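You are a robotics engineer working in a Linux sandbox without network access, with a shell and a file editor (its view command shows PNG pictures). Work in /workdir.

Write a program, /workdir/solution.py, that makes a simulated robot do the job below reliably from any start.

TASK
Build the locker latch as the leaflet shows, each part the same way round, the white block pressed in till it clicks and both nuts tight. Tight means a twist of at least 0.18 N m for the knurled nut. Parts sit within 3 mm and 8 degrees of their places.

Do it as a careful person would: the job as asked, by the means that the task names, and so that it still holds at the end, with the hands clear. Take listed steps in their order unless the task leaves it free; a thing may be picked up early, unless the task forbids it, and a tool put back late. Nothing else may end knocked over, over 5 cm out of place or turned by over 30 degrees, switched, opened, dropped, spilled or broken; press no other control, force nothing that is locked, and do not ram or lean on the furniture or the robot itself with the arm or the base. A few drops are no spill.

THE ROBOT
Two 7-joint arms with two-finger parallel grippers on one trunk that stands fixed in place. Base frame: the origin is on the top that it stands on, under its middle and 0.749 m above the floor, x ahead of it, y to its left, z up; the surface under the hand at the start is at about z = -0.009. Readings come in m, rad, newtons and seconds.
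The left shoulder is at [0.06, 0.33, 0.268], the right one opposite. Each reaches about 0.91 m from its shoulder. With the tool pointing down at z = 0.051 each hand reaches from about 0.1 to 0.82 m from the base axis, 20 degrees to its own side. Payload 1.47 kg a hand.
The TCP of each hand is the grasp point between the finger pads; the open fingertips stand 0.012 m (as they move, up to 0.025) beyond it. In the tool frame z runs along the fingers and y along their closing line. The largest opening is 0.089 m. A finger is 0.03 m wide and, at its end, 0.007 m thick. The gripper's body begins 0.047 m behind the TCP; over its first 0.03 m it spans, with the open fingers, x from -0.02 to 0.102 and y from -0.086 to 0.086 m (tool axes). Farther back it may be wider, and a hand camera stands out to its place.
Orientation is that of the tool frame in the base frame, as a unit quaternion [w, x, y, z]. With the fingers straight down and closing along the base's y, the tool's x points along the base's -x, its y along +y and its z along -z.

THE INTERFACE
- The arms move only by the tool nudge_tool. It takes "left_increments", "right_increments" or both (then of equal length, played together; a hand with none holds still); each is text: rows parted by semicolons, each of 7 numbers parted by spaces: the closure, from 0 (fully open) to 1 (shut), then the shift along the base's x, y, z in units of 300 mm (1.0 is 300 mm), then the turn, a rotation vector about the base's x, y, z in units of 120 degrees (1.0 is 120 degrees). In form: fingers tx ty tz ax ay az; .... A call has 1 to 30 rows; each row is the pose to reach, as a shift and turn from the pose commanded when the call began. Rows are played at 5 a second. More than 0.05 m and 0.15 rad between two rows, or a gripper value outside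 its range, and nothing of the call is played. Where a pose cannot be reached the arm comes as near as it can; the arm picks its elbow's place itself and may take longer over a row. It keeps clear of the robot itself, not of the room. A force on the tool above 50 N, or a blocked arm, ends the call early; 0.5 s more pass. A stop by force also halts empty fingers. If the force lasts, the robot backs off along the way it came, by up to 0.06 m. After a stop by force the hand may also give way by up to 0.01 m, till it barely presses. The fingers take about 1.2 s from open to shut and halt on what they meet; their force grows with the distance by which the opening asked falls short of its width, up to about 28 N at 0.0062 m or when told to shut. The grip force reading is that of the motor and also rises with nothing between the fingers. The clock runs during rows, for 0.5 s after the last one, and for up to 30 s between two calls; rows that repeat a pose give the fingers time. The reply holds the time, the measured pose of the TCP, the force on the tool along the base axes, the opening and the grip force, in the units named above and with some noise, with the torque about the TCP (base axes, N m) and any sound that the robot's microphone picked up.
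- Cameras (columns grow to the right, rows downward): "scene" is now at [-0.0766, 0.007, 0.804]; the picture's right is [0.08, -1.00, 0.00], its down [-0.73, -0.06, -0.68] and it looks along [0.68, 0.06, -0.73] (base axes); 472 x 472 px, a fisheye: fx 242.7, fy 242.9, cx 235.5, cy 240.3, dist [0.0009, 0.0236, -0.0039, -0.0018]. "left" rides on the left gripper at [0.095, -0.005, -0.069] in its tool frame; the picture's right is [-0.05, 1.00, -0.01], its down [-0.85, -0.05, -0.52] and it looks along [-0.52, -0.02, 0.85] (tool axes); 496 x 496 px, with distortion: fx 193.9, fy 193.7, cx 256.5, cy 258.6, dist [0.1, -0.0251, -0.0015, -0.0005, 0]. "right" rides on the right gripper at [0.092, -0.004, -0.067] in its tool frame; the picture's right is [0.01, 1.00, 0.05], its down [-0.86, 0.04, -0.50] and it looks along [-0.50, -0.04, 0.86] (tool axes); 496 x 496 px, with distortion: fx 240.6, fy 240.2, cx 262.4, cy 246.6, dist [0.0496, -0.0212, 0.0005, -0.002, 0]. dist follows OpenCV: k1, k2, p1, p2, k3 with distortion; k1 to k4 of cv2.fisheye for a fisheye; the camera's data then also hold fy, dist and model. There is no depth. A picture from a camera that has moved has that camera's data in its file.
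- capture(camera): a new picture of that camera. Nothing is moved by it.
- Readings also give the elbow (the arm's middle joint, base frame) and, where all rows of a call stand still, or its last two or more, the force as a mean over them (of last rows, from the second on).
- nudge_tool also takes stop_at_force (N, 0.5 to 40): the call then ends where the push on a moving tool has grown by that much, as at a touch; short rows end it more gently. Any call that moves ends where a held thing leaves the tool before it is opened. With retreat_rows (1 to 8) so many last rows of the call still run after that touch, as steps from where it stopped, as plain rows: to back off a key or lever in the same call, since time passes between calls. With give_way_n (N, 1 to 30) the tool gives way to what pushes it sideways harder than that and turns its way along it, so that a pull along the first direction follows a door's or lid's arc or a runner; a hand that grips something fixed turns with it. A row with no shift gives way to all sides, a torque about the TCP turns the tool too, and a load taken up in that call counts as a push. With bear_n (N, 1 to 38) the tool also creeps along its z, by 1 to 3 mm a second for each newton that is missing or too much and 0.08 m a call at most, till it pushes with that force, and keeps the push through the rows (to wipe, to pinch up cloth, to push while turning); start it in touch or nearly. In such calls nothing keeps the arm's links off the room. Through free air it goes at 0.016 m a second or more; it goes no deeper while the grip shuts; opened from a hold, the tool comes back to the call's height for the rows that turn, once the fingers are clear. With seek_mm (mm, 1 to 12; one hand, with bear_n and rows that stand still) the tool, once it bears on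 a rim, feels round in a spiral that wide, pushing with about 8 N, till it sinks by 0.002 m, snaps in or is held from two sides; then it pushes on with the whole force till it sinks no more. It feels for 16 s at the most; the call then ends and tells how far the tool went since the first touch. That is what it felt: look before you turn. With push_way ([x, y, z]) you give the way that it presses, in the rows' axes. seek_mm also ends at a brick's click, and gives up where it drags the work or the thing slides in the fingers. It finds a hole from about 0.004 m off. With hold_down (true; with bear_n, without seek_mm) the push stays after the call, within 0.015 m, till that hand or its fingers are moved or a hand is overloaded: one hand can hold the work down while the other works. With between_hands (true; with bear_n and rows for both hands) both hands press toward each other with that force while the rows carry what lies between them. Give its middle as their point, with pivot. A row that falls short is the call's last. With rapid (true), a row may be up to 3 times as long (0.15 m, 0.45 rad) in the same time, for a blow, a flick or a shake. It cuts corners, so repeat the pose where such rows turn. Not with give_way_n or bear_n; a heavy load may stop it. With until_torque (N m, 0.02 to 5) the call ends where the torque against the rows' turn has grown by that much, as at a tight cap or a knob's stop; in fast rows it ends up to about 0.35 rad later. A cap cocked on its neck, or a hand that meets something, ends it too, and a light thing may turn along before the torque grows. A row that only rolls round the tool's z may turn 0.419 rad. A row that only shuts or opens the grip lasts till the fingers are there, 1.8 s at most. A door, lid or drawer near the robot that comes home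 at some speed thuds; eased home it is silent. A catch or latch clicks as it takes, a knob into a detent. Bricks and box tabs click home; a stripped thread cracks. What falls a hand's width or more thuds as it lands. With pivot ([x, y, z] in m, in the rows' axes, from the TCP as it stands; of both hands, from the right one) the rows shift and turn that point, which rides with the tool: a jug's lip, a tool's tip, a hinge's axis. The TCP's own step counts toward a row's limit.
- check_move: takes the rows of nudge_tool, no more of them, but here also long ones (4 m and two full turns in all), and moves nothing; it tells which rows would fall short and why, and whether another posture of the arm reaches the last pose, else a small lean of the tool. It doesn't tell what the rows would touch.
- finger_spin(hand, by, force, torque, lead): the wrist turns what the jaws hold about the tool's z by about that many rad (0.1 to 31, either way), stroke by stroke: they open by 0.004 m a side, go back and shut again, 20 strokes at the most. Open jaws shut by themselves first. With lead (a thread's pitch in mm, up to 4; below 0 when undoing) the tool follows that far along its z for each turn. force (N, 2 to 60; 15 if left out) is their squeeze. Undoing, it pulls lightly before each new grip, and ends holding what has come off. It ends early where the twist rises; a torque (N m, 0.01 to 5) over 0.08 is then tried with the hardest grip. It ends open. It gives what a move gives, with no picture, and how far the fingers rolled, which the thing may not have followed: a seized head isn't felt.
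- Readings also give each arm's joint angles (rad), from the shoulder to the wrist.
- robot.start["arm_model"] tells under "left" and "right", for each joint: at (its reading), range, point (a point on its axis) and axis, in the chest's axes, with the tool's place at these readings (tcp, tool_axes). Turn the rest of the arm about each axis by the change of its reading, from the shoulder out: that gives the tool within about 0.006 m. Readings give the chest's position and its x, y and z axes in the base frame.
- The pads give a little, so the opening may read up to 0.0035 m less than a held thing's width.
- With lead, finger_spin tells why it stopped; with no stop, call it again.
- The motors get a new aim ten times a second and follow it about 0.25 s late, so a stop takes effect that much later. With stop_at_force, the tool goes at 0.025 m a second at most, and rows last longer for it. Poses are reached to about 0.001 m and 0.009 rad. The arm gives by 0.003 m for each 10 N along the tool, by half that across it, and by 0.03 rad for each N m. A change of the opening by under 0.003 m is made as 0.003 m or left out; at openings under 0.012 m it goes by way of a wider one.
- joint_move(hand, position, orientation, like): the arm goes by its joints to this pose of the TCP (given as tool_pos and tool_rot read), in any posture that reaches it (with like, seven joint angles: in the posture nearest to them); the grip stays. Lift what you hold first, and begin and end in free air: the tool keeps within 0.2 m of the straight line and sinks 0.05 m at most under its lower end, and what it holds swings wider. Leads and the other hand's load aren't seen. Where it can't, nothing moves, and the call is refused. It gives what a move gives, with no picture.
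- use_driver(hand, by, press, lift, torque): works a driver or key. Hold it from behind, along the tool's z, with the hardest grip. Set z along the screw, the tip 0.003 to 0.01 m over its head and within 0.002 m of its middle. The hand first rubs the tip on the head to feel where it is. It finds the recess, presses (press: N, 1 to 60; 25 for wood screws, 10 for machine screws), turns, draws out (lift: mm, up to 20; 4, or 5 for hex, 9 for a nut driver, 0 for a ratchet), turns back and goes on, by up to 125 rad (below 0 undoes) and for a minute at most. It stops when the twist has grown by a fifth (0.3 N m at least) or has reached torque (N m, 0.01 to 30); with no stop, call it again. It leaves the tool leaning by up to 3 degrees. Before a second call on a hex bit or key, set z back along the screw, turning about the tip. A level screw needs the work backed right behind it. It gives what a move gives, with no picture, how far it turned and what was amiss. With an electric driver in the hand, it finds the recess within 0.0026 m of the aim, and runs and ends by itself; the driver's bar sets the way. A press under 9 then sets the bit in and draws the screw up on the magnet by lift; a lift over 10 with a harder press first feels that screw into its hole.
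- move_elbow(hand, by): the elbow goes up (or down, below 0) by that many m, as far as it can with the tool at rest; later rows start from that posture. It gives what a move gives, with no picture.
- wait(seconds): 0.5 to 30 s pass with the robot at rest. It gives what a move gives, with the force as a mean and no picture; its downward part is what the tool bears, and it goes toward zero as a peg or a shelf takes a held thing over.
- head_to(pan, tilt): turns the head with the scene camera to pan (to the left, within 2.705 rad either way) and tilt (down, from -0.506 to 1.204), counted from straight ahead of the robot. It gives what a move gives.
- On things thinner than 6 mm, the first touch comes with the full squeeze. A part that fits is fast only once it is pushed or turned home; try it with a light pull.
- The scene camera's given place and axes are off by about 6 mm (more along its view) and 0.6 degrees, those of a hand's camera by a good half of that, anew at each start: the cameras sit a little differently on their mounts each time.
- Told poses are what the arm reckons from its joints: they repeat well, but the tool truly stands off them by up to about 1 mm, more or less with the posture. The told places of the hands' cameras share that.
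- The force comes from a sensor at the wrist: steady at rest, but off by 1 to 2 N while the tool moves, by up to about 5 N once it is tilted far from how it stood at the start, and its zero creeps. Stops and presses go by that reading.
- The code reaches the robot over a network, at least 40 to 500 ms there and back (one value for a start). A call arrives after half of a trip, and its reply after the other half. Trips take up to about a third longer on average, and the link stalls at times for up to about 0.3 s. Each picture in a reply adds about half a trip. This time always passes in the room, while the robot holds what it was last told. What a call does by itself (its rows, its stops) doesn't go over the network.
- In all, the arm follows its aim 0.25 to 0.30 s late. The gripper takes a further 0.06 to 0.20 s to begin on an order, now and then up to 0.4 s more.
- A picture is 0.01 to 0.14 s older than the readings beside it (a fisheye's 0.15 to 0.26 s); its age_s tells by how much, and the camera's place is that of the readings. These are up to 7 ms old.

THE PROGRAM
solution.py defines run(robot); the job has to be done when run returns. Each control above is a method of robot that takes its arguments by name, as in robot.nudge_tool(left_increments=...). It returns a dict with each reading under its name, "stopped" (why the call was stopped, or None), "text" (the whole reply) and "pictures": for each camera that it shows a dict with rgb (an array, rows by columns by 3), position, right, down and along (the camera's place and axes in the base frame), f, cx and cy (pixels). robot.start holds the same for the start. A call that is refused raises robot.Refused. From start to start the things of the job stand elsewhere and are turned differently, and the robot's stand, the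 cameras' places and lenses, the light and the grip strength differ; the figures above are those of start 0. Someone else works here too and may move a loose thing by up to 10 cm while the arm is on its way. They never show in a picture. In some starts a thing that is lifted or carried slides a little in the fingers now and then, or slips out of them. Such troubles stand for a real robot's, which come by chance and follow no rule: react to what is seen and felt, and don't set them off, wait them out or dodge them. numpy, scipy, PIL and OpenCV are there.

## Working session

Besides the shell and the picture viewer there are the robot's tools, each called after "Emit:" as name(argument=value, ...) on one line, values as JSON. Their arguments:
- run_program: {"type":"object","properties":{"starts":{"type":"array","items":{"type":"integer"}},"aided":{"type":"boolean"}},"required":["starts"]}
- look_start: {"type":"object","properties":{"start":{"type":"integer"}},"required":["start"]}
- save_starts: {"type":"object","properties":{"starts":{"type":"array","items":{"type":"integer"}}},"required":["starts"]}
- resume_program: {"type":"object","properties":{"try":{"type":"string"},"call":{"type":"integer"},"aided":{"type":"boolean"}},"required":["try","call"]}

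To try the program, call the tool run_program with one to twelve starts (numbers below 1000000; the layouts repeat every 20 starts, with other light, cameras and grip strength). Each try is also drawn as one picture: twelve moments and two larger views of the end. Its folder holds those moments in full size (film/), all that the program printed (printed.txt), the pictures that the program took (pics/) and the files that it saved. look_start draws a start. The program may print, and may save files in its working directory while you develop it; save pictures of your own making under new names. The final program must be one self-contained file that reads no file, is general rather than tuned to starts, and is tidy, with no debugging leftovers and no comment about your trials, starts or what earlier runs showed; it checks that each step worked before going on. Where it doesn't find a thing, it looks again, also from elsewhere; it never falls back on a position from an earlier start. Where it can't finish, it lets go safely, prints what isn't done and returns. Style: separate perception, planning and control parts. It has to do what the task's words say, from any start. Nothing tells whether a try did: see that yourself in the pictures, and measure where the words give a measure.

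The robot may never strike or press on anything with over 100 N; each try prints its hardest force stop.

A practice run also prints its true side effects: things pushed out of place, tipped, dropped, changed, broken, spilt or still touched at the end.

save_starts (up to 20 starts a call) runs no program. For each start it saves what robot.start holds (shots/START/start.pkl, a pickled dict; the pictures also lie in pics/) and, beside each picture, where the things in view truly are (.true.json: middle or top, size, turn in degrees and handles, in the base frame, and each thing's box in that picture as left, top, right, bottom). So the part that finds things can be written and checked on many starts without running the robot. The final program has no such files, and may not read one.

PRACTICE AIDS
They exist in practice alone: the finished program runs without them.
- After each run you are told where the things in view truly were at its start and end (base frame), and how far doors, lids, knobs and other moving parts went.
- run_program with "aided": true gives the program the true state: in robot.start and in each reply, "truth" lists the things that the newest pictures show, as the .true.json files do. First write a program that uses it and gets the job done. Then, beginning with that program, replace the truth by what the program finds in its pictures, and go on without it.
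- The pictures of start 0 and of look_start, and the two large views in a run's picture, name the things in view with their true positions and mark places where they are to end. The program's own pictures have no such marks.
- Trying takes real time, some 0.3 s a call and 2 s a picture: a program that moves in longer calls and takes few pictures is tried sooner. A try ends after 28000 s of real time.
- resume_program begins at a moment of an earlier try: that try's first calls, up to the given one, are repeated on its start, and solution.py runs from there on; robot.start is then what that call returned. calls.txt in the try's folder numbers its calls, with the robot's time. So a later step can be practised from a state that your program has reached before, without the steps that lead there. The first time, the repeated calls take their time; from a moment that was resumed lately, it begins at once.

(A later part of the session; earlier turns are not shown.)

View /workdir/v/scenes.png

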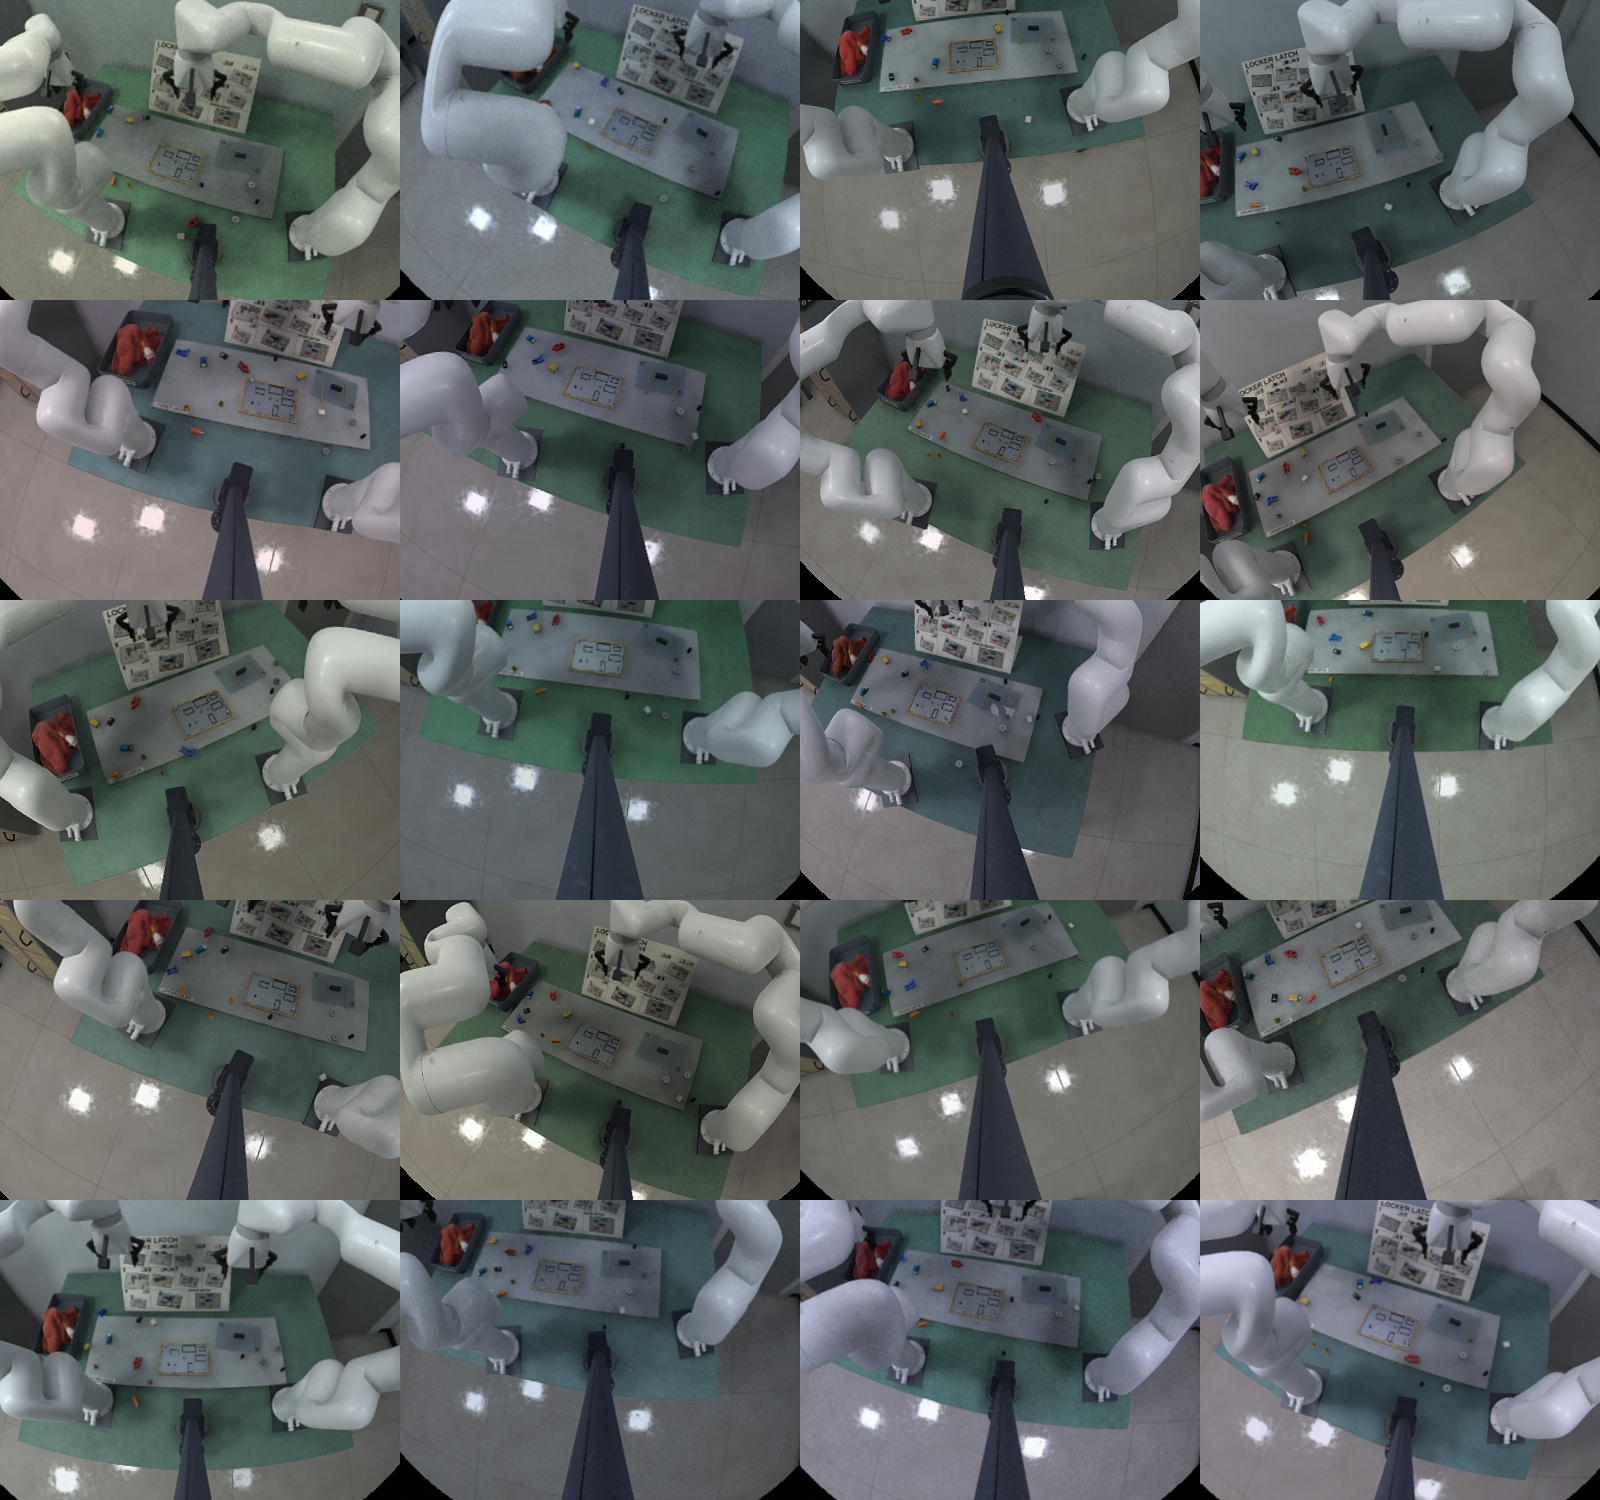

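```bash
cd /workdir; cat > /tmp/a.py <<'E'
import pickle,json,numpy as np,collections
D=collections.defaultdict(list)
for s in range(20):
    seen={}
    for c in ('scene','left','right'):
        for x in json.load(open(f'shots/{s}/pics/000_{c}.true.json'))['things']:
            seen[(x['name'],tuple(x['centre']))]=x
    for x in seen.values(): D[x['name']].append((s,x))
for n,l in D.items():
    print(n,len(l), set(k for s,x in l for k in x))
    if n in('red t-shirt',): continue
    print('   ',' | '.join(f"{s}:{x['centre'][0]*1000:.0f},{x['centre'][1]*1000:.0f},{x['foot_top_z'][0]*1000:.0f}"+(f" y{x['yaw']:.0f}" if n in('leaflet','latch case','latch cover','latch kit board') else '')+(f" T{x['tilt']}" if x['tilt'] else '') for s,x in l))
E
python3 /tmp/a.py
```

```text
brass bush 27 {'box', 'name', 'foot_top_z', 'tilt', 'size', 'centre', 'yaw'}
    0:204,284,-9 | 0:285,428,2 | 1:225,226,-9 | 1:293,378,3 | 2:286,230,3 | 3:212,249,-9 | 3:289,123,2 | 4:212,220,3 | 4:263,122,3 | 5:306,486,7 | 5:291,435,7 | 6:237,325,-1 | 6:245,286,-1 | 7:238,284,5 | 10:308,340,2 | 10:309,302,2 | 11:189,384,3 | 11:168,279,-15 T99 | 12:230,111,4 | 13:304,342,2 | 13:255,355,2 | 14:235,61,7 | 17:307,298,5 | 17:280,410,5 | 18:261,392,6 | 18:250,444,6 | 19:207,291,-4
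latch claw 20 {'box', 'name', 'foot_top_z', 'tilt', 'size', 'centre', 'yaw'}
    0:100,43,-9 | 1:323,446,3 | 2:515,262,3 | 3:366,137,2 | 4:420,93,3 | 5:460,269,7 | 6:461,-51,10 | 7:412,205,5 | 8:414,83,8 | 9:419,205,8 | 10:596,401,-9 | 11:417,379,3 | 12:444,306,4 | 13:499,364,2 | 14:412,291,7 | 15:405,181,6 | 16:210,199,6 | 17:440,321,5 | 18:455,225,6 | 19:224,5,7
latch pawl 20 {'box', 'name', 'foot_top_z', 'tilt', 'size', 'centre', 'yaw'}
    0:403,462,2 | 1:496,267,3 | 2:504,357,3 | 3:373,312,2 | 4:414,318,3 | 5:399,337,7 | 6:519,261,10 | 7:305,292,5 | 8:204,-61,8 | 9:429,301,8 | 10:474,152,2 | 11:335,293,3 | 12:242,339,4 | 13:353,459,2 | 14:271,245,7 | 15:420,268,6 | 16:416,378,-5 T17 | 17:444,246,5 | 18:462,472,6 | 19:514,185,7
solenoid 20 {'box', 'name', 'foot_top_z', 'tilt', 'size', 'centre', 'yaw'}
    0:475,337,2 | 1:529,407,3 | 2:427,-103,3 | 3:497,272,2 | 4:455,-112,3 | 5:362,265,7 | 6:351,403,10 | 7:446,120,5 | 8:355,230,8 | 9:370,265,8 | 10:552,323,2 | 11:312,169,3 | 12:311,328,4 | 13:410,275,2 | 14:359,262,7 | 15:234,205,6 | 16:254,406,-10 T37 | 17:505,413,5 | 18:336,274,6 | 19:368,428,7
door sensor 20 {'box', 'name', 'foot_top_z', 'tilt', 'size', 'centre', 'yaw'}
    0:497,277,2 | 1:472,197,3 | 2:320,329,3 | 3:521,171,2 | 4:441,172,3 | 5:369,461,7 | 6:554,337,10 | 7:341,349,5 | 8:354,176,8 | 9:269,369,8 | 10:456,239,2 | 11:275,272,3 | 12:397,215,4 | 13:394,446,2 | 14:407,174,7 | 15:264,276,6 | 16:388,217,6 | 17:367,366,5 | 18:334,453,6 | 19:428,241,7
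door ejector 18 {'box', 'name', 'foot_top_z', 'tilt', 'size', 'centre', 'yaw'}
    0:212,345,-9 | 1:233,336,-9 T90 | 2:187,157,-8 | 3:293,309,2 | 4:153,162,-8 | 5:191,366,-4 | 6:321,296,10 | 7:127,214,-6 | 8:166,179,8 | 10:369,449,2 | 11:233,382,3 | 13:293,279,2 | 14:164,235,-4 T90 | 15:210,157,6 | 16:70,189,-5 | 17:261,332,5 | 18:192,298,-5 | 19:302,415,7
relay circuit 20 {'box', 'name', 'foot_top_z', 'tilt', 'size', 'centre', 'yaw'}
    0:525,452,2 | 1:332,313,3 | 2:336,151,3 | 3:503,334,2 | 4:399,233,3 | 5:496,390,7 | 6:462,384,10 | 7:417,320,5 | 8:251,131,8 | 9:383,379,8 | 10:432,430,2 | 11:462,184,3 | 12:361,291,4 | 13:482,470,2 | 14:264,345,-4 T22 | 15:390,361,6 | 16:296,322,6 | 17:365,440,5 | 18:415,388,6 | 19:494,244,7
spacer 19 {'box', 'name', 'foot_top_z', 'tilt', 'size', 'centre', 'yaw'}
    0:227,27,2 | 1:399,7,3 | 2:496,-156,3 | 2:246,-399,-11 T90 | 3:319,-382,-9 | 4:495,-6,3 | 4:295,-370,3 | 7:490,-183,5 | 8:349,-401,8 | 9:360,-285,8 | 11:380,-55,3 | 12:236,-26,4 | 12:297,-315,4 | 14:453,-335,7 | 14:205,-261,-4 | 15:280,-317,6 | 16:244,-171,6 | 17:408,-172,5 | 18:315,-4,6
latch cover 20 {'box', 'name', 'foot_top_z', 'tilt', 'size', 'centre', 'yaw'}
    0:346,-104,10 y79 | 1:387,-130,10 y69 | 2:393,-236,11 y76 | 3:382,-218,10 y-8 | 4:443,-243,11 y86 | 5:353,-112,15 y82 | 6:357,-146,18 y68 | 7:404,-210,13 y89 | 8:453,-314,16 y108 | 9:375,-179,15 y73 | 10:255,-79,9 y48 | 11:430,-162,10 y109 | 12:437,-205,12 y106 | 13:319,-112,10 y76 | 14:439,-226,15 y-63 | 15:392,-263,14 y82 | 16:323,-164,14 y82 | 17:335,-121,12 y81 | 18:367,-121,14 y92 | 19:373,-125,15 y74
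terminal block 15 {'box', 'name', 'foot_top_z', 'tilt', 'size', 'centre', 'yaw'}
    0:47,80,-9 T90 | 1:311,248,3 T90 | 3:124,-107,-9 T90 | 4:338,-203,3 T90 | 5:151,-223,7 T90 | 6:446,234,10 T90 | 7:335,145,5 T90 | 8:286,-399,8 T90 | 12:131,-266,-8 T90 | 13:152,-186,2 T90 | 14:406,-418,-4 T90 | 15:406,-86,6 T90 | 16:378,158,6 T90 | 18:304,-242,6 T90 | 19:318,-322,-4 T90
knurled nut 35 {'box', 'name', 'foot_top_z', 'tilt', 'size', 'centre', 'yaw'}
    0:114,-90,-9 | 0:235,-143,2 | 1:131,-59,-9 | 1:255,-121,3 | 2:225,-290,3 | 2:291,-264,3 | 3:202,-344,2 | 3:289,-304,2 | 4:212,-245,-8 | 4:336,-326,3 | 5:113,-199,-7 T48 | 5:231,-176,7 | 6:234,-291,-1 | 7:299,-326,5 | 8:470,-473,8 | 8:386,-436,8 | 9:115,-202,-3 | 9:273,-236,8 | 10:63,96,-9 | 11:248,-289,3 | 11:337,-169,3 | 12:269,-257,4 | 12:348,-225,4 | 13:239,-209,2 | 13:213,-134,2 | 14:257,-402,-4 | 14:327,-230,7 | 15:161,-148,-6 | 15:288,-247,6 | 16:273,-314,6 | 16:222,-248,6 | 18:168,-256,-10 T27 | 18:273,-173,6 | 19:140,-117,-4 | 19:255,-160,7
red t-shirt 15 {'box', 'name', 'corners', 'top_z', 'neck', 'centre', 'own_corners', 'lies_open'}
leaflet 20 {'box', 'name', 'foot_top_z', 'tilt', 'size', 'centre', 'yaw'}
    0:602,55,-9 y-103 | 1:617,23,-9 y-95 | 2:638,2,-8 y-97 | 3:639,2,-9 y-99 | 4:629,-8,-8 y-86 | 5:596,40,-4 y-105 | 6:633,15,-1 y-105 | 7:604,73,-6 y-86 | 8:617,-80,-3 y-79 | 9:588,64,-3 y-91 | 10:539,-40,-9 y-123 | 11:627,76,-9 y-85 | 12:618,45,-8 y-80 | 13:590,23,-10 y-103 | 14:621,21,-4 y-81 | 15:597,-7,-6 y-85 | 16:539,78,-5 y-88 | 17:608,50,-7 y-104 | 18:601,92,-5 y-94 | 19:620,9,-4 y-101
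returns basket 11 {'box', 'name', 'foot_top_z', 'tilt', 'size', 'centre', 'yaw'}
    0:519,589,-9 | 6:559,534,-1 | 7:380,497,-6 | 9:389,535,-3 | 10:648,510,-9 | 11:379,556,-9 | 15:357,495,-6 | 16:324,534,-5 | 17:526,584,-7 | 18:453,606,-5 | 19:525,572,-4
latch kit board 17 {'box', 'name', 'foot_top_z', 'tilt', 'size', 'centre', 'yaw'}
    1:362,104,-9 y-98 | 2:372,3,-8 y-97 | 3:370,3,-9 y-97 | 5:341,107,-4 y-103 | 6:369,67,-1 y-105 | 7:344,-6,-6 y-87 | 8:359,-128,-3 y-77 | 9:322,35,-3 y-90 | 10:325,123,-9 y-123 | 11:358,52,-9 y-85 | 12:352,1,-8 y-80 | 13:346,129,-10 y-104 | 14:355,-19,-4 y-81 | 15:332,-8,-6 y-85 | 16:269,33,-5 y-89 | 17:346,114,-7 y-104 | 19:364,94,-4 y-101
latch case 17 {'box', 'name', 'foot_top_z', 'tilt', 'size', 'centre', 'yaw'}
    1:330,108,3 y-98 | 2:339,7,3 y-97 | 3:337,8,2 y-97 | 4:330,-25,3 y-84 | 5:308,115,7 y-103 | 6:337,76,10 y-105 | 7:311,-8,5 y-87 | 8:326,-135,8 y-77 | 9:289,35,8 y-90 | 10:297,141,2 y-123 | 12:319,-5,4 y-80 | 13:313,137,2 y-104 | 14:322,-24,7 y-81 | 15:297,-11,6 y-85 | 16:237,32,6 y-89 | 17:313,122,5 y-104 | 19:330,101,7 y-101
```

Emit:
look_start(start=2)

```text
t: 0.0
left_tool_pos: [0.4473, 0.2, 0.2863]
left_tool_rot: [-0.001, -0.001, 1.0, 0.0]
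left_force: [0.0, 0.0, 0.0]
left_wrist_torque: [0.0, 0.0, 0.0]
left_opening: 0.0888
left_grasp_force: 0.1
left_joint angles: [1.304, -0.375, -0.845, 2.108, -0.286, 1.3, -2.567]
left_elbow: [0.0778, 0.4129, 0.5531]
right_tool_pos: [0.427, -0.1787, 0.254]
right_tool_rot: [0.0, 0.0, 1.0, 0.0]
right_force: [0.0, 0.0, 0.0]
right_wrist_torque: [0.0, 0.0, 0.0]
right_opening: 0.0888
right_grasp_force: 0.1
right_joint angles: [1.161, -0.344, -0.688, 2.229, -0.232, 1.192, -2.552]
right_elbow: [0.066, -0.3988, 0.5579]
chest position: [-0.0, 0.0, 0.2678]
chest axes: [[1.0, 0.0003, 0.0], [-0.0003, 1.0, 0.0], [0.0, 0.0, 1.0]]
head pan, tilt: [-0.213, 1.201]
pictures: runs/002_start2/pics/000_scene.png, runs/002_start2/pics/000_right.png, runs/002_start2/pics/000_left.png
```

View /workdir/runs/002_start2/pics/000_scene.png

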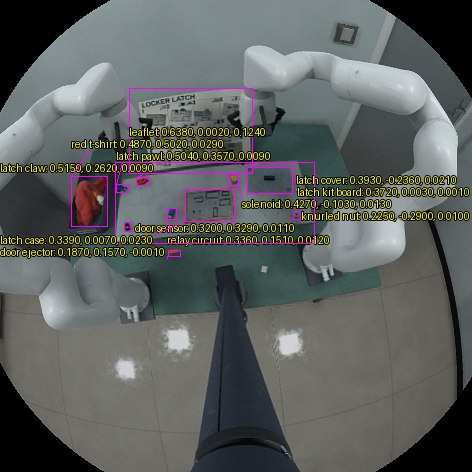

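View /workdir/runs/002_start2/pics/000_right.png

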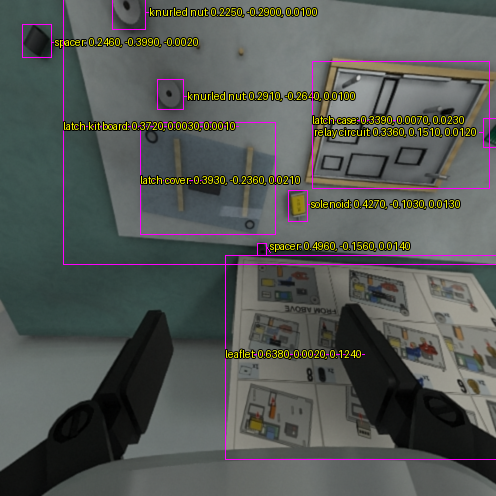

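View /workdir/runs/002_start2/pics/000_left.png

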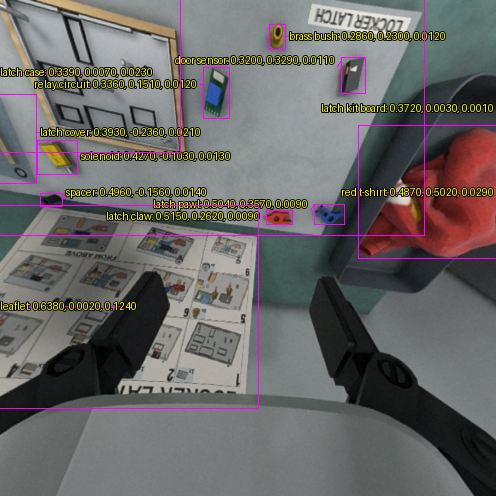

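```bash
mkdir -p /workdir/dev && cd /workdir/dev && cat > base0.py <<'E'
import numpy as np, cv2, pickle, time
from scipy.spatial.transform import Rotation as Rot
DOWN=np.diag([-1.,1.,-1.])
def rz(a): return Rot.from_rotvec([0,0,a]).as_matrix()
def rv(v): return Rot.from_rotvec(v).as_matrix()
def q2m(q): return Rot.from_quat([q[1],q[2],q[3],q[0]]).as_matrix()
def m2q(R):
    q=Rot.from_matrix(R).as_quat(); return [float(q[3]),float(q[0]),float(q[1]),float(q[2])]
class Rig:
    def __init__(s,robot):
        s.robot=robot; s.st=robot.start; s.grip={'left':0.,'right':0.}; s.shots=[]
    def call(s,name,**k):
        t=time.time()
        r=getattr(s.robot,name)(**k)
        if 'left_tool_pos' in r: s.st=r
        if r.get('stopped'): print(name,'STOPPED',r['stopped'])
        return r
    def pose(s,h): return np.array(s.st[h+'_tool_pos']),q2m(s.st[h+'_tool_rot'])
    def rows(s,h,p,R,step=0.04,astep=0.13,hold=0):
        p0,R0=s.pose(h)
        d=np.array(p)-p0; w=Rot.from_matrix(R@R0.T).as_rotvec() if R is not None else np.zeros(3)
        n=int(max(1,np.ceil(np.linalg.norm(d)/step),np.ceil(np.linalg.norm(w)/astep)))
        fr=[(i+1)/n for i in range(n)]+[1]*hold
        return [' '.join('%.6f'%v for v in [s.grip[h],*(d*f/0.3),*(w*f/np.radians(120))]) for f in fr]
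    def move(s,h,p,R=None,step=0.04,astep=0.13,hold=0,**k):
        while True:
            rows=s.rows(h,p,R,step,astep,hold)
            r=s.call('nudge_tool',**{h+'_increments':';'.join(rows[:30])},**k)
            if len(rows)<=30 or r.get('stopped'): break
        p1,R1=s.pose(h)
        e=np.linalg.norm(p1-p); ea=0 if R is None else Rot.from_matrix(R@R1.T).magnitude()
        if e>0.003 or ea>0.02: print('short',h,p,p1,ea)
        return r
    def opening(s,h,w):
        s.grip[h]=float(np.clip(1-w/0.089,0,1))
        return s.call('nudge_tool',**{h+'_increments':';'.join(['%.4f 0 0 0 0 0 0'%s.grip[h]]*3)})
    def shot(s,cam,tag=''):
        r=s.call('capture',camera=cam)
        p=dict(r['pictures'][cam]); p['cam']=cam; p['tag']=tag
        p['st']={k:v for k,v in s.st.items() if k not in('pictures','arm_model')}
        p['truth']=r.get('truth')
        s.shots.append(p); return r
    def save(s): pickle.dump(s.shots,open('shots.pkl','wb'))
E
cat > ex1.py <<'E'
def run(robot):
    g=Rig(robot)
    T={t['name']:t for t in robot.start['truth']} if isinstance(robot.start['truth'],list) else None
    print(robot.start['truth'])
    L=T['leaflet']; c=np.array(L['centre']); yaw=np.radians(L['yaw']+90)
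    Y=rz(yaw)
    p,R=g.pose('right')
    t=time.time()
    r=g.move('right',c+Y@[-0.22,0,0.14],Y@rv([0,-np.radians(15),0])@DOWN)
    print(time.time()-t,r['text'],r.keys(),r['pictures'].keys())
    t=time.time()
    r=g.shot('right','leaf_all'); print(time.time()-t,r['text'],r.keys())
    g.move('right',c+Y@[-0.22,-0.1,0.14],Y@rv([0,-np.radians(40),0])@DOWN); g.shot('right','leaf_all')
    g.move('right',c+Y@[-0.22,0.1,0.14],Y@rv([0,-np.radians(40),0])@DOWN); g.shot('right','leaf_all')
    up=np.array([0.5,0,0.866]); n=np.array([-0.866,0,0.5])
    for i,v in enumerate((0.15,0.07,-0.01)):
        for u in (0.15,0.05,-0.05,-0.15)[::1 if i%2==0 else -1]:
            g.move('right',c+Y@(np.array([-0.022,u,0])+up*v+n*0.045),Y@rv([0,-np.radians(50),0])@DOWN)
            g.shot('right','leaf')
    g.move('right',c+Y@[-0.22,0,0.1],Y@DOWN)
    r=g.shot('right','x')
    print(r['truth'])
    g.save()
E
cat base0.py ex1.py > ../solution.py
```

```text
(no output)
```

Emit:
run_program(starts=[0], aided=true)

```text
start 0: the program ran to its end; ended at 41 s after 32 calls; force stops 0; side effects: none; picture: runs/003_start0/film.png
truly, at the start (base frame, m): brass bush middle [0.204, 0.284, 0.0], turned 74.0 degrees; brass bush middle [0.285, 0.428, 0.011], turned -47.0 degrees; latch claw middle [0.1, 0.043, -0.003], turned 131.0 degrees; latch pawl middle [0.403, 0.462, 0.008], turned 176.0 degrees; solenoid middle [0.475, 0.337, 0.012], turned 82.0 degrees; door sensor middle [0.497, 0.277, 0.01], turned -97.0 degrees; door ejector middle [0.212, 0.345, -0.002], turned 89.0 degrees; relay circuit middle [0.525, 0.452, 0.011], turned -5.0 degrees; spacer middle [0.227, 0.027, 0.013], turned 116.0 degrees; latch cover middle [0.346, -0.104, 0.02], turned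 79.0 degrees; terminal block middle [0.047, 0.08, -0.003], turned 94.0 degrees; knurled nut middle [0.114, -0.09, -0.002], turned 55.0 degrees; knurled nut middle [0.235, -0.143, 0.009], turned 81.0 degrees; red t-shirt middle [0.512, 0.599, 0.027], its own corners (two of the hem, then the upper outer ends) [[0.448, 0.621, -0.004], [0.506, 0.6, -0.004], [0.525, 0.503, -0.002], [0.471, 0.673, -0.005]], the middle of its top edge [0.606, 0.552, -0.004], 19% lying open; leaflet middle [0.602, 0.055, 0.123], turned -103.0 degrees; returns basket middle [0.519, 0.589, 0.021], turned -103.0 degrees
truly, at the end (base frame, m): brass bush middle [0.204, 0.284, 0.0], turned 74.0 degrees; brass bush middle [0.285, 0.428, 0.011], turned -47.0 degrees; latch claw middle [0.1, 0.043, -0.003], turned 131.0 degrees; latch pawl middle [0.403, 0.462, 0.008], turned 176.0 degrees; solenoid middle [0.475, 0.337, 0.012], turned 82.0 degrees; door sensor middle [0.497, 0.277, 0.01], turned -97.0 degrees; door ejector middle [0.212, 0.345, -0.002], turned 89.0 degrees; relay circuit middle [0.525, 0.452, 0.011], turned -5.0 degrees; spacer middle [0.227, 0.027, 0.013], turned 116.0 degrees; latch cover middle [0.346, -0.104, 0.02], turned 79.0 degrees; terminal block middle [0.047, 0.08, -0.003], turned 94.0 degrees; knurled nut middle [0.114, -0.09, -0.002], turned 55.0 degrees; knurled nut middle [0.235, -0.143, 0.009], turned 81.0 degrees; latch kit board middle [0.34, 0.117, 0.0], turned -103.0 degrees; latch case middle [0.307, 0.125, 0.022], turned -103.0 degrees; leaflet middle [0.602, 0.055, 0.123], turned -103.0 degrees
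allow a turn about the tool's z of", 'chest position', 'chest axes', 'head pan, tilt', 'truth', 'pictures']) dict_keys([])
0.7651941776275635 taken dict_keys(['stopped', 'text', 'taken', 'truth', 'pictures'])
[{'name': 'brass bush', 'centre': [0.204, 0.284, 0.0], 'size': [0.017, 0.017, 0.018], 'yaw': 74.0, 'tilt': 0, 'foot_top_z': [-0.009, 0.009]}, {'name': 'brass bush', 'centre': [0.285, 0.428, 0.011], 'size': [0.017, 0.017, 0.018], 'yaw': -47.0, 'tilt': 0, 'foot_top_z': [0.002, 0.02]}, {'name': 'latch claw', 'centre': [0.1, 0.043, -0.003], 'size': [0.052, 0.026, 0.012], 'yaw': 131.0, 'tilt': 0, 'foot_top_z': [-0.009, 0.002]}, {'name': 'latch pawl', 'centre': [0.403, 0.462, 0.008], 'size': [0.044, 0.031, 0.012], 'yaw': 176.0, 'tilt': 0, 'foot_top_z': [0.002, 0.014]}, {'name': 'solenoid', 'centre': [0.475, 0.337, 0.012], 'size': [0.043, 0.019, 0.019], 'yaw': 82.0, 'tilt': 0, 'foot_top_z': [0.002, 0.021]}, {'name': 'door sensor', 'centre': [0.497, 0.277, 0.01], 'size': [0.027, 0.018, 0.015], 'yaw': -97.0, 'tilt': 0, 'foot_top_z': [0.002, 0.017]}, {'name': 'door ejector', 'centre': [0.212, 0.345, -0.002], 'size': [0.011, 0.04, 0.015], 'yaw': 89.0, 'tilt': 0, 'foot_top_z': [-0.009, 0.006]}, {'name': 'relay circuit', 'centre': [0.525, 0.452, 0.011], 'size': [0.044, 0.023, 0.018], 'yaw': -5.0, 'tilt': 0, 'foot_top_z': [0.002, 0.02]}, {'name': 'spacer', 'centre': [0.227, 0.027, 0.013], 'size': [0.013, 0.013, 0.022], 'yaw': 116.0, 'tilt': 0, 'foot_top_z': [0.002, 0.024]}, {'name': 'latch cover', 'centre': [0.346, -0.104, 0.02], 'size': [0.172, 0.115, 0.021], 'yaw': 79.0, 'tilt': 0, 'foot_top_z': [0.01, 0.031]}, {'name': 'terminal block', 'centre': [0.047, 0.08, -0.003], 'size': [0.021, 0.012, 0.018], 'yaw': 94.0, 'tilt': 90, 'foot_top_z': [-0.009, 0.003]}, {'name': 'knurled nut',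 'centre': [0.114, -0.09, -0.002], 'size': [0.025, 0.025, 0.014], 'yaw': 55.0, 'tilt': 0, 'foot_top_z': [-0.009, 0.005]}, {'name': 'knurled nut', 'centre': [0.235, -0.143, 0.009], 'size': [0.025, 0.025, 0.014], 'yaw': 81.0, 'tilt': 0, 'foot_top_z': [0.002, 0.017]}, {'name': 'latch kit board', 'centre': [0.34, 0.117, 0.0], 'size': [0.745, 0.286, 0.019], 'yaw': -103.0, 'tilt': 0, 'foot_top_z': [-0.009, 0.01]}, {'name': 'latch case', 'centre': [0.307, 0.125, 0.022], 'size': [0.172, 0.115, 0.039], 'yaw': -103.0, 'tilt': 0, 'foot_top_z': [0.002, 0.041]}, {'name': 'leaflet', 'centre': [0.602, 0.055, 0.123], 'size': [0.42, 0.193, 0.265], 'yaw': -103.0, 'tilt': 0, 'foot_top_z': [-0.009, 0.256]}]
```

```bash
cd /workdir; ls runs/003_start0 runs/003_start0/*/; cut -c1-1200 runs/003_start0/printed.txt | sed -n 2,26p; head -5 runs/003_start0/calls.txt | cut -c1-300
cat > dev/mont.py <<'E'
import sys,pickle,cv2,numpy as np
def mont(ims,out,cols=3,scale=1.0,rot=True):
    ims=[cv2.resize(np.ascontiguousarray(i[::-1,::-1] if rot else i),None,fx=scale,fy=scale,interpolation=cv2.INTER_CUBIC if scale>1 else cv2.INTER_AREA) for i in ims]
    H=max(i.shape[0] for i in ims);W=max(i.shape[1] for i in ims)
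    rows=(len(ims)+cols-1)//cols
    o=np.zeros((rows*H,cols*W,3),np.uint8)
    for k,i in enumerate(ims): o[k//cols*H:k//cols*H+i.shape[0],k%cols*W:k%cols*W+i.shape[1]]=i
    cv2.imwrite(out,o[:,:,::-1])
if __name__=='__main__':
    S=pickle.load(open(sys.argv[1]+'/shots.pkl','rb'))
    idx=eval(sys.argv[2])
    mont([S[i]['rgb'] for i in idx],'/workdir/v/m.png',int(sys.argv[3]),float(sys.argv[4]))
E
python3 dev/mont.py runs/003_start0 "range(0,6)" 3 1
```

```text
runs/003_start0:
calls.txt
film
film.png
pics
printed.txt
shots.pkl
solution.py

runs/003_start0/film/:
00_0s.png
01_5s.png
02_5s.png
03_11s.png
04_16s.png
05_21s.png
06_21s.png
07_27s.png
08_35s.png
09_40s.png
10_40s.png
11_41s.png

runs/003_start0/pics/:
000_left.json
000_left.png
000_right.json
000_right.png
000_scene.json
000_scene.png
002_right.json
002_right.png
005_right.json
005_right.png
007_right.json
007_right.png
010_right.json
010_right.png
012_right.json
012_right.png
015_right.json
015_right.png
017_right.json
017_right.png
019_right.json
019_right.png
022_right.json
022_right.png
024_right.json
024_right.png
027_right.json
027_right.png
029_right.json
029_right.png
031_right.json
031_right.png
034_right.json
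034_right.png
036_right.json
036_right.png
039_right.json
039_right.png
1.410832166671753 t: 2.1
left_tool_pos: [0.3977, 0.4912, 0.2663]
left_tool_rot: [0.0, -0.001, 1.0, 0.001]
left_force: [-0.1, 0.0, -0.1]
left_wrist_torque: [0.0, -0.01, 0.0]
left_opening: 0.0887
left_grasp_force: 0.1
left_joint angles: [-1.023, -0.4, 0.501, 2.272, 0.197, 1.23, 2.52]
left_elbow: [0.0439, 0.2561, 0.5562]
right_tool_pos: [0.3877, 0.104, 0.2633]
right_tool_rot: [0.129, 0.112, 0.985, -0.014]
right_force: [0.1, -0.4, -0.1]
right_wrist_torque: [0.05, 0.03, 0.02]
right_opening: 0.0887
right_grasp_force: 0.0
right_joint angles: [0.908, 0.161, 0.12, 1.782, -0.295, 1.134, -1.773]
right_elbow: [0.1152, -0.2491, 0.5491]
right joints allow a turn about the tool's z of: [4.887, -1.222]
chest position: [-0.0001, 0.0002, 0.2681]
chest axes: [[1.0, 0.0, 0.0], [0.0, 1.0, 0.0], [0.0, 0.0, 1.0]]
head pan, tilt: [0.084, 0.82] dict_keys(['stopped', 'text', 't', 'left_tool_pos', 'left_tool_rot', 'left_force', 'left_wrist_torque', 'left_opening', 'left_grasp_force', 'left_joint angles', 'left_elbow', 'right_tool_pos', 'right_tool_rot', 'right_force', 'right_wrist_torque', 'right_opening', 'right_grasp_force', 'right_joint angles', 'right_elbow', "right joints allow a turn about the tool's z of", 'chest position', 'chest axes', 'head pan, tilt', 'truth', 'pictures']) dict_keys([])
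0.7651941776275635 taken dict_keys(['stopped', 'text', 'taken', 'truth', 'pictures'])
[{'name': 'brass bush', 'centre': [0.204, 0.284, 0.0], 'size': [0.017, 0.017, 0.018], 'yaw': 74.0, 'tilt': 0, 'foot_top_z': [-0.009, 0.009]}, {'name': 'brass bush', 'centre': [0.285, 0.428, 0.011], 'size': [0.017, 0.017, 0.018], 'yaw': -47.0, 'tilt': 0, 'foot_top_z': [0.002, 0.02]}, {'name': 'latch claw', 'centre': [0.1, 0.043, -0.003], 'size': [0.052, 0.026, 0.012], 'yaw': 131.0, 'tilt': 0, 'foot_top_z': [-0.009, 0.002]}, {'name': 'latch pawl', 'centre': [0.403, 0.462, 0.008], 'size': [0.044, 0.031, 0.012], 'yaw': 176.0, 'tilt': 0, 'foot_top_z': [0.002, 0.014]}, {'name': 'solenoid', 'centre': [0.475, 0.337, 0.012], 'size': [0.043, 0.019, 0.019], 'yaw': 82.0, 'tilt': 0, 'foot_top_z': [0.002, 0.021]}, {'name': 'door sensor', 'centre': [0.497, 0.277, 0.01], 'size': [0.027, 0.018, 0.015], 'yaw': -97.0, 'tilt': 0, 'foot_top_z': [0.002, 0.017]}, {'name': 'door ejector', 'centre': [0.212, 0.345, -0.002], 'size': [0.011, 0.04, 0.015], 'yaw': 89.0, 'tilt': 0, 'foot_top_z': [-0.009, 0.006]}, {'name': 'relay circuit', 'centre': [0.525, 0.452, 0.011], 'size': [0.044, 0.023, 0.018], 'yaw': -5.0, 'tilt': 0, 'foot_top_z': [0.002, 0.02]}, {'name': 'spacer', 'centre': [0.227, 0.027, 0.013], 'size'
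1 2.1 s nudge_tool
2 2.5 s capture
3 5.3 s nudge_tool
4 5.7 s capture
5 7.8 s nudge_tool
```

View /workdir/v/m.png

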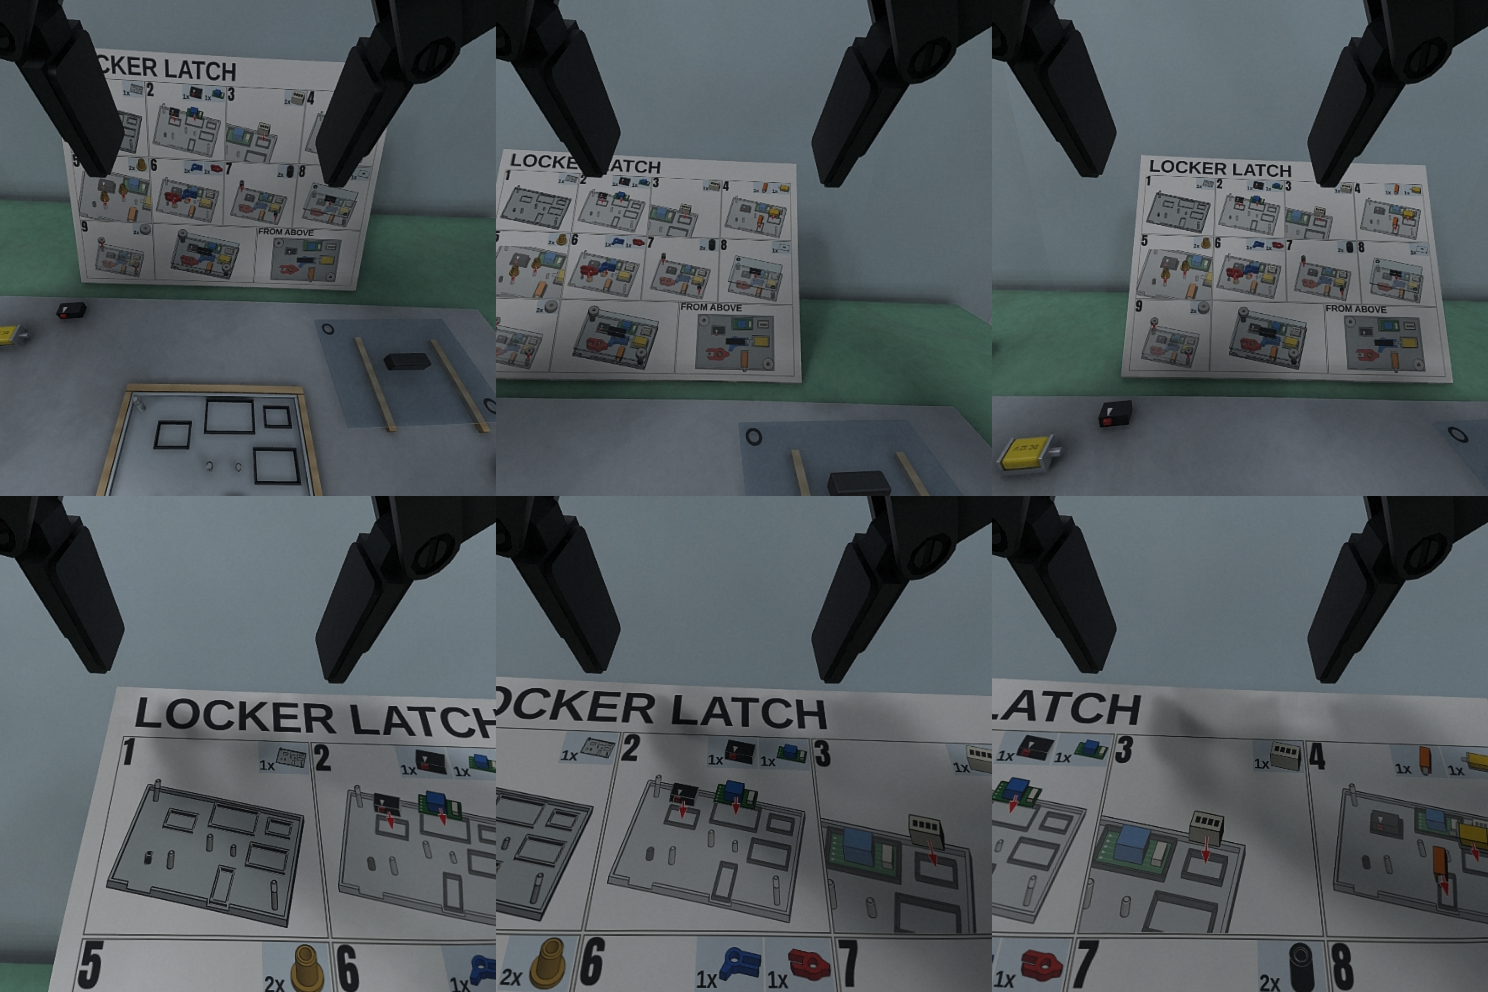

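```bash
cd /workdir; cat > /tmp/c.py <<'E'
import sys; sys.path.insert(0,'dev')
from mont import *
S=pickle.load(open('runs/003_start0/shots.pkl','rb'))
def f(i): 
    im=S[i]['rgb'][::-1,::-1][200:].astype(float); return np.clip(im*1.6,0,255).astype(np.uint8)
mont([f(i) for i in (4,5,6,10,9,8,7,11)],'v/m.png',2,1.8,False)
mont([f(i) for i in (12,13,14)],'v/m2.png',1,2.2,False)
E
python3 /tmp/c.py
```

```text
(no output)
```

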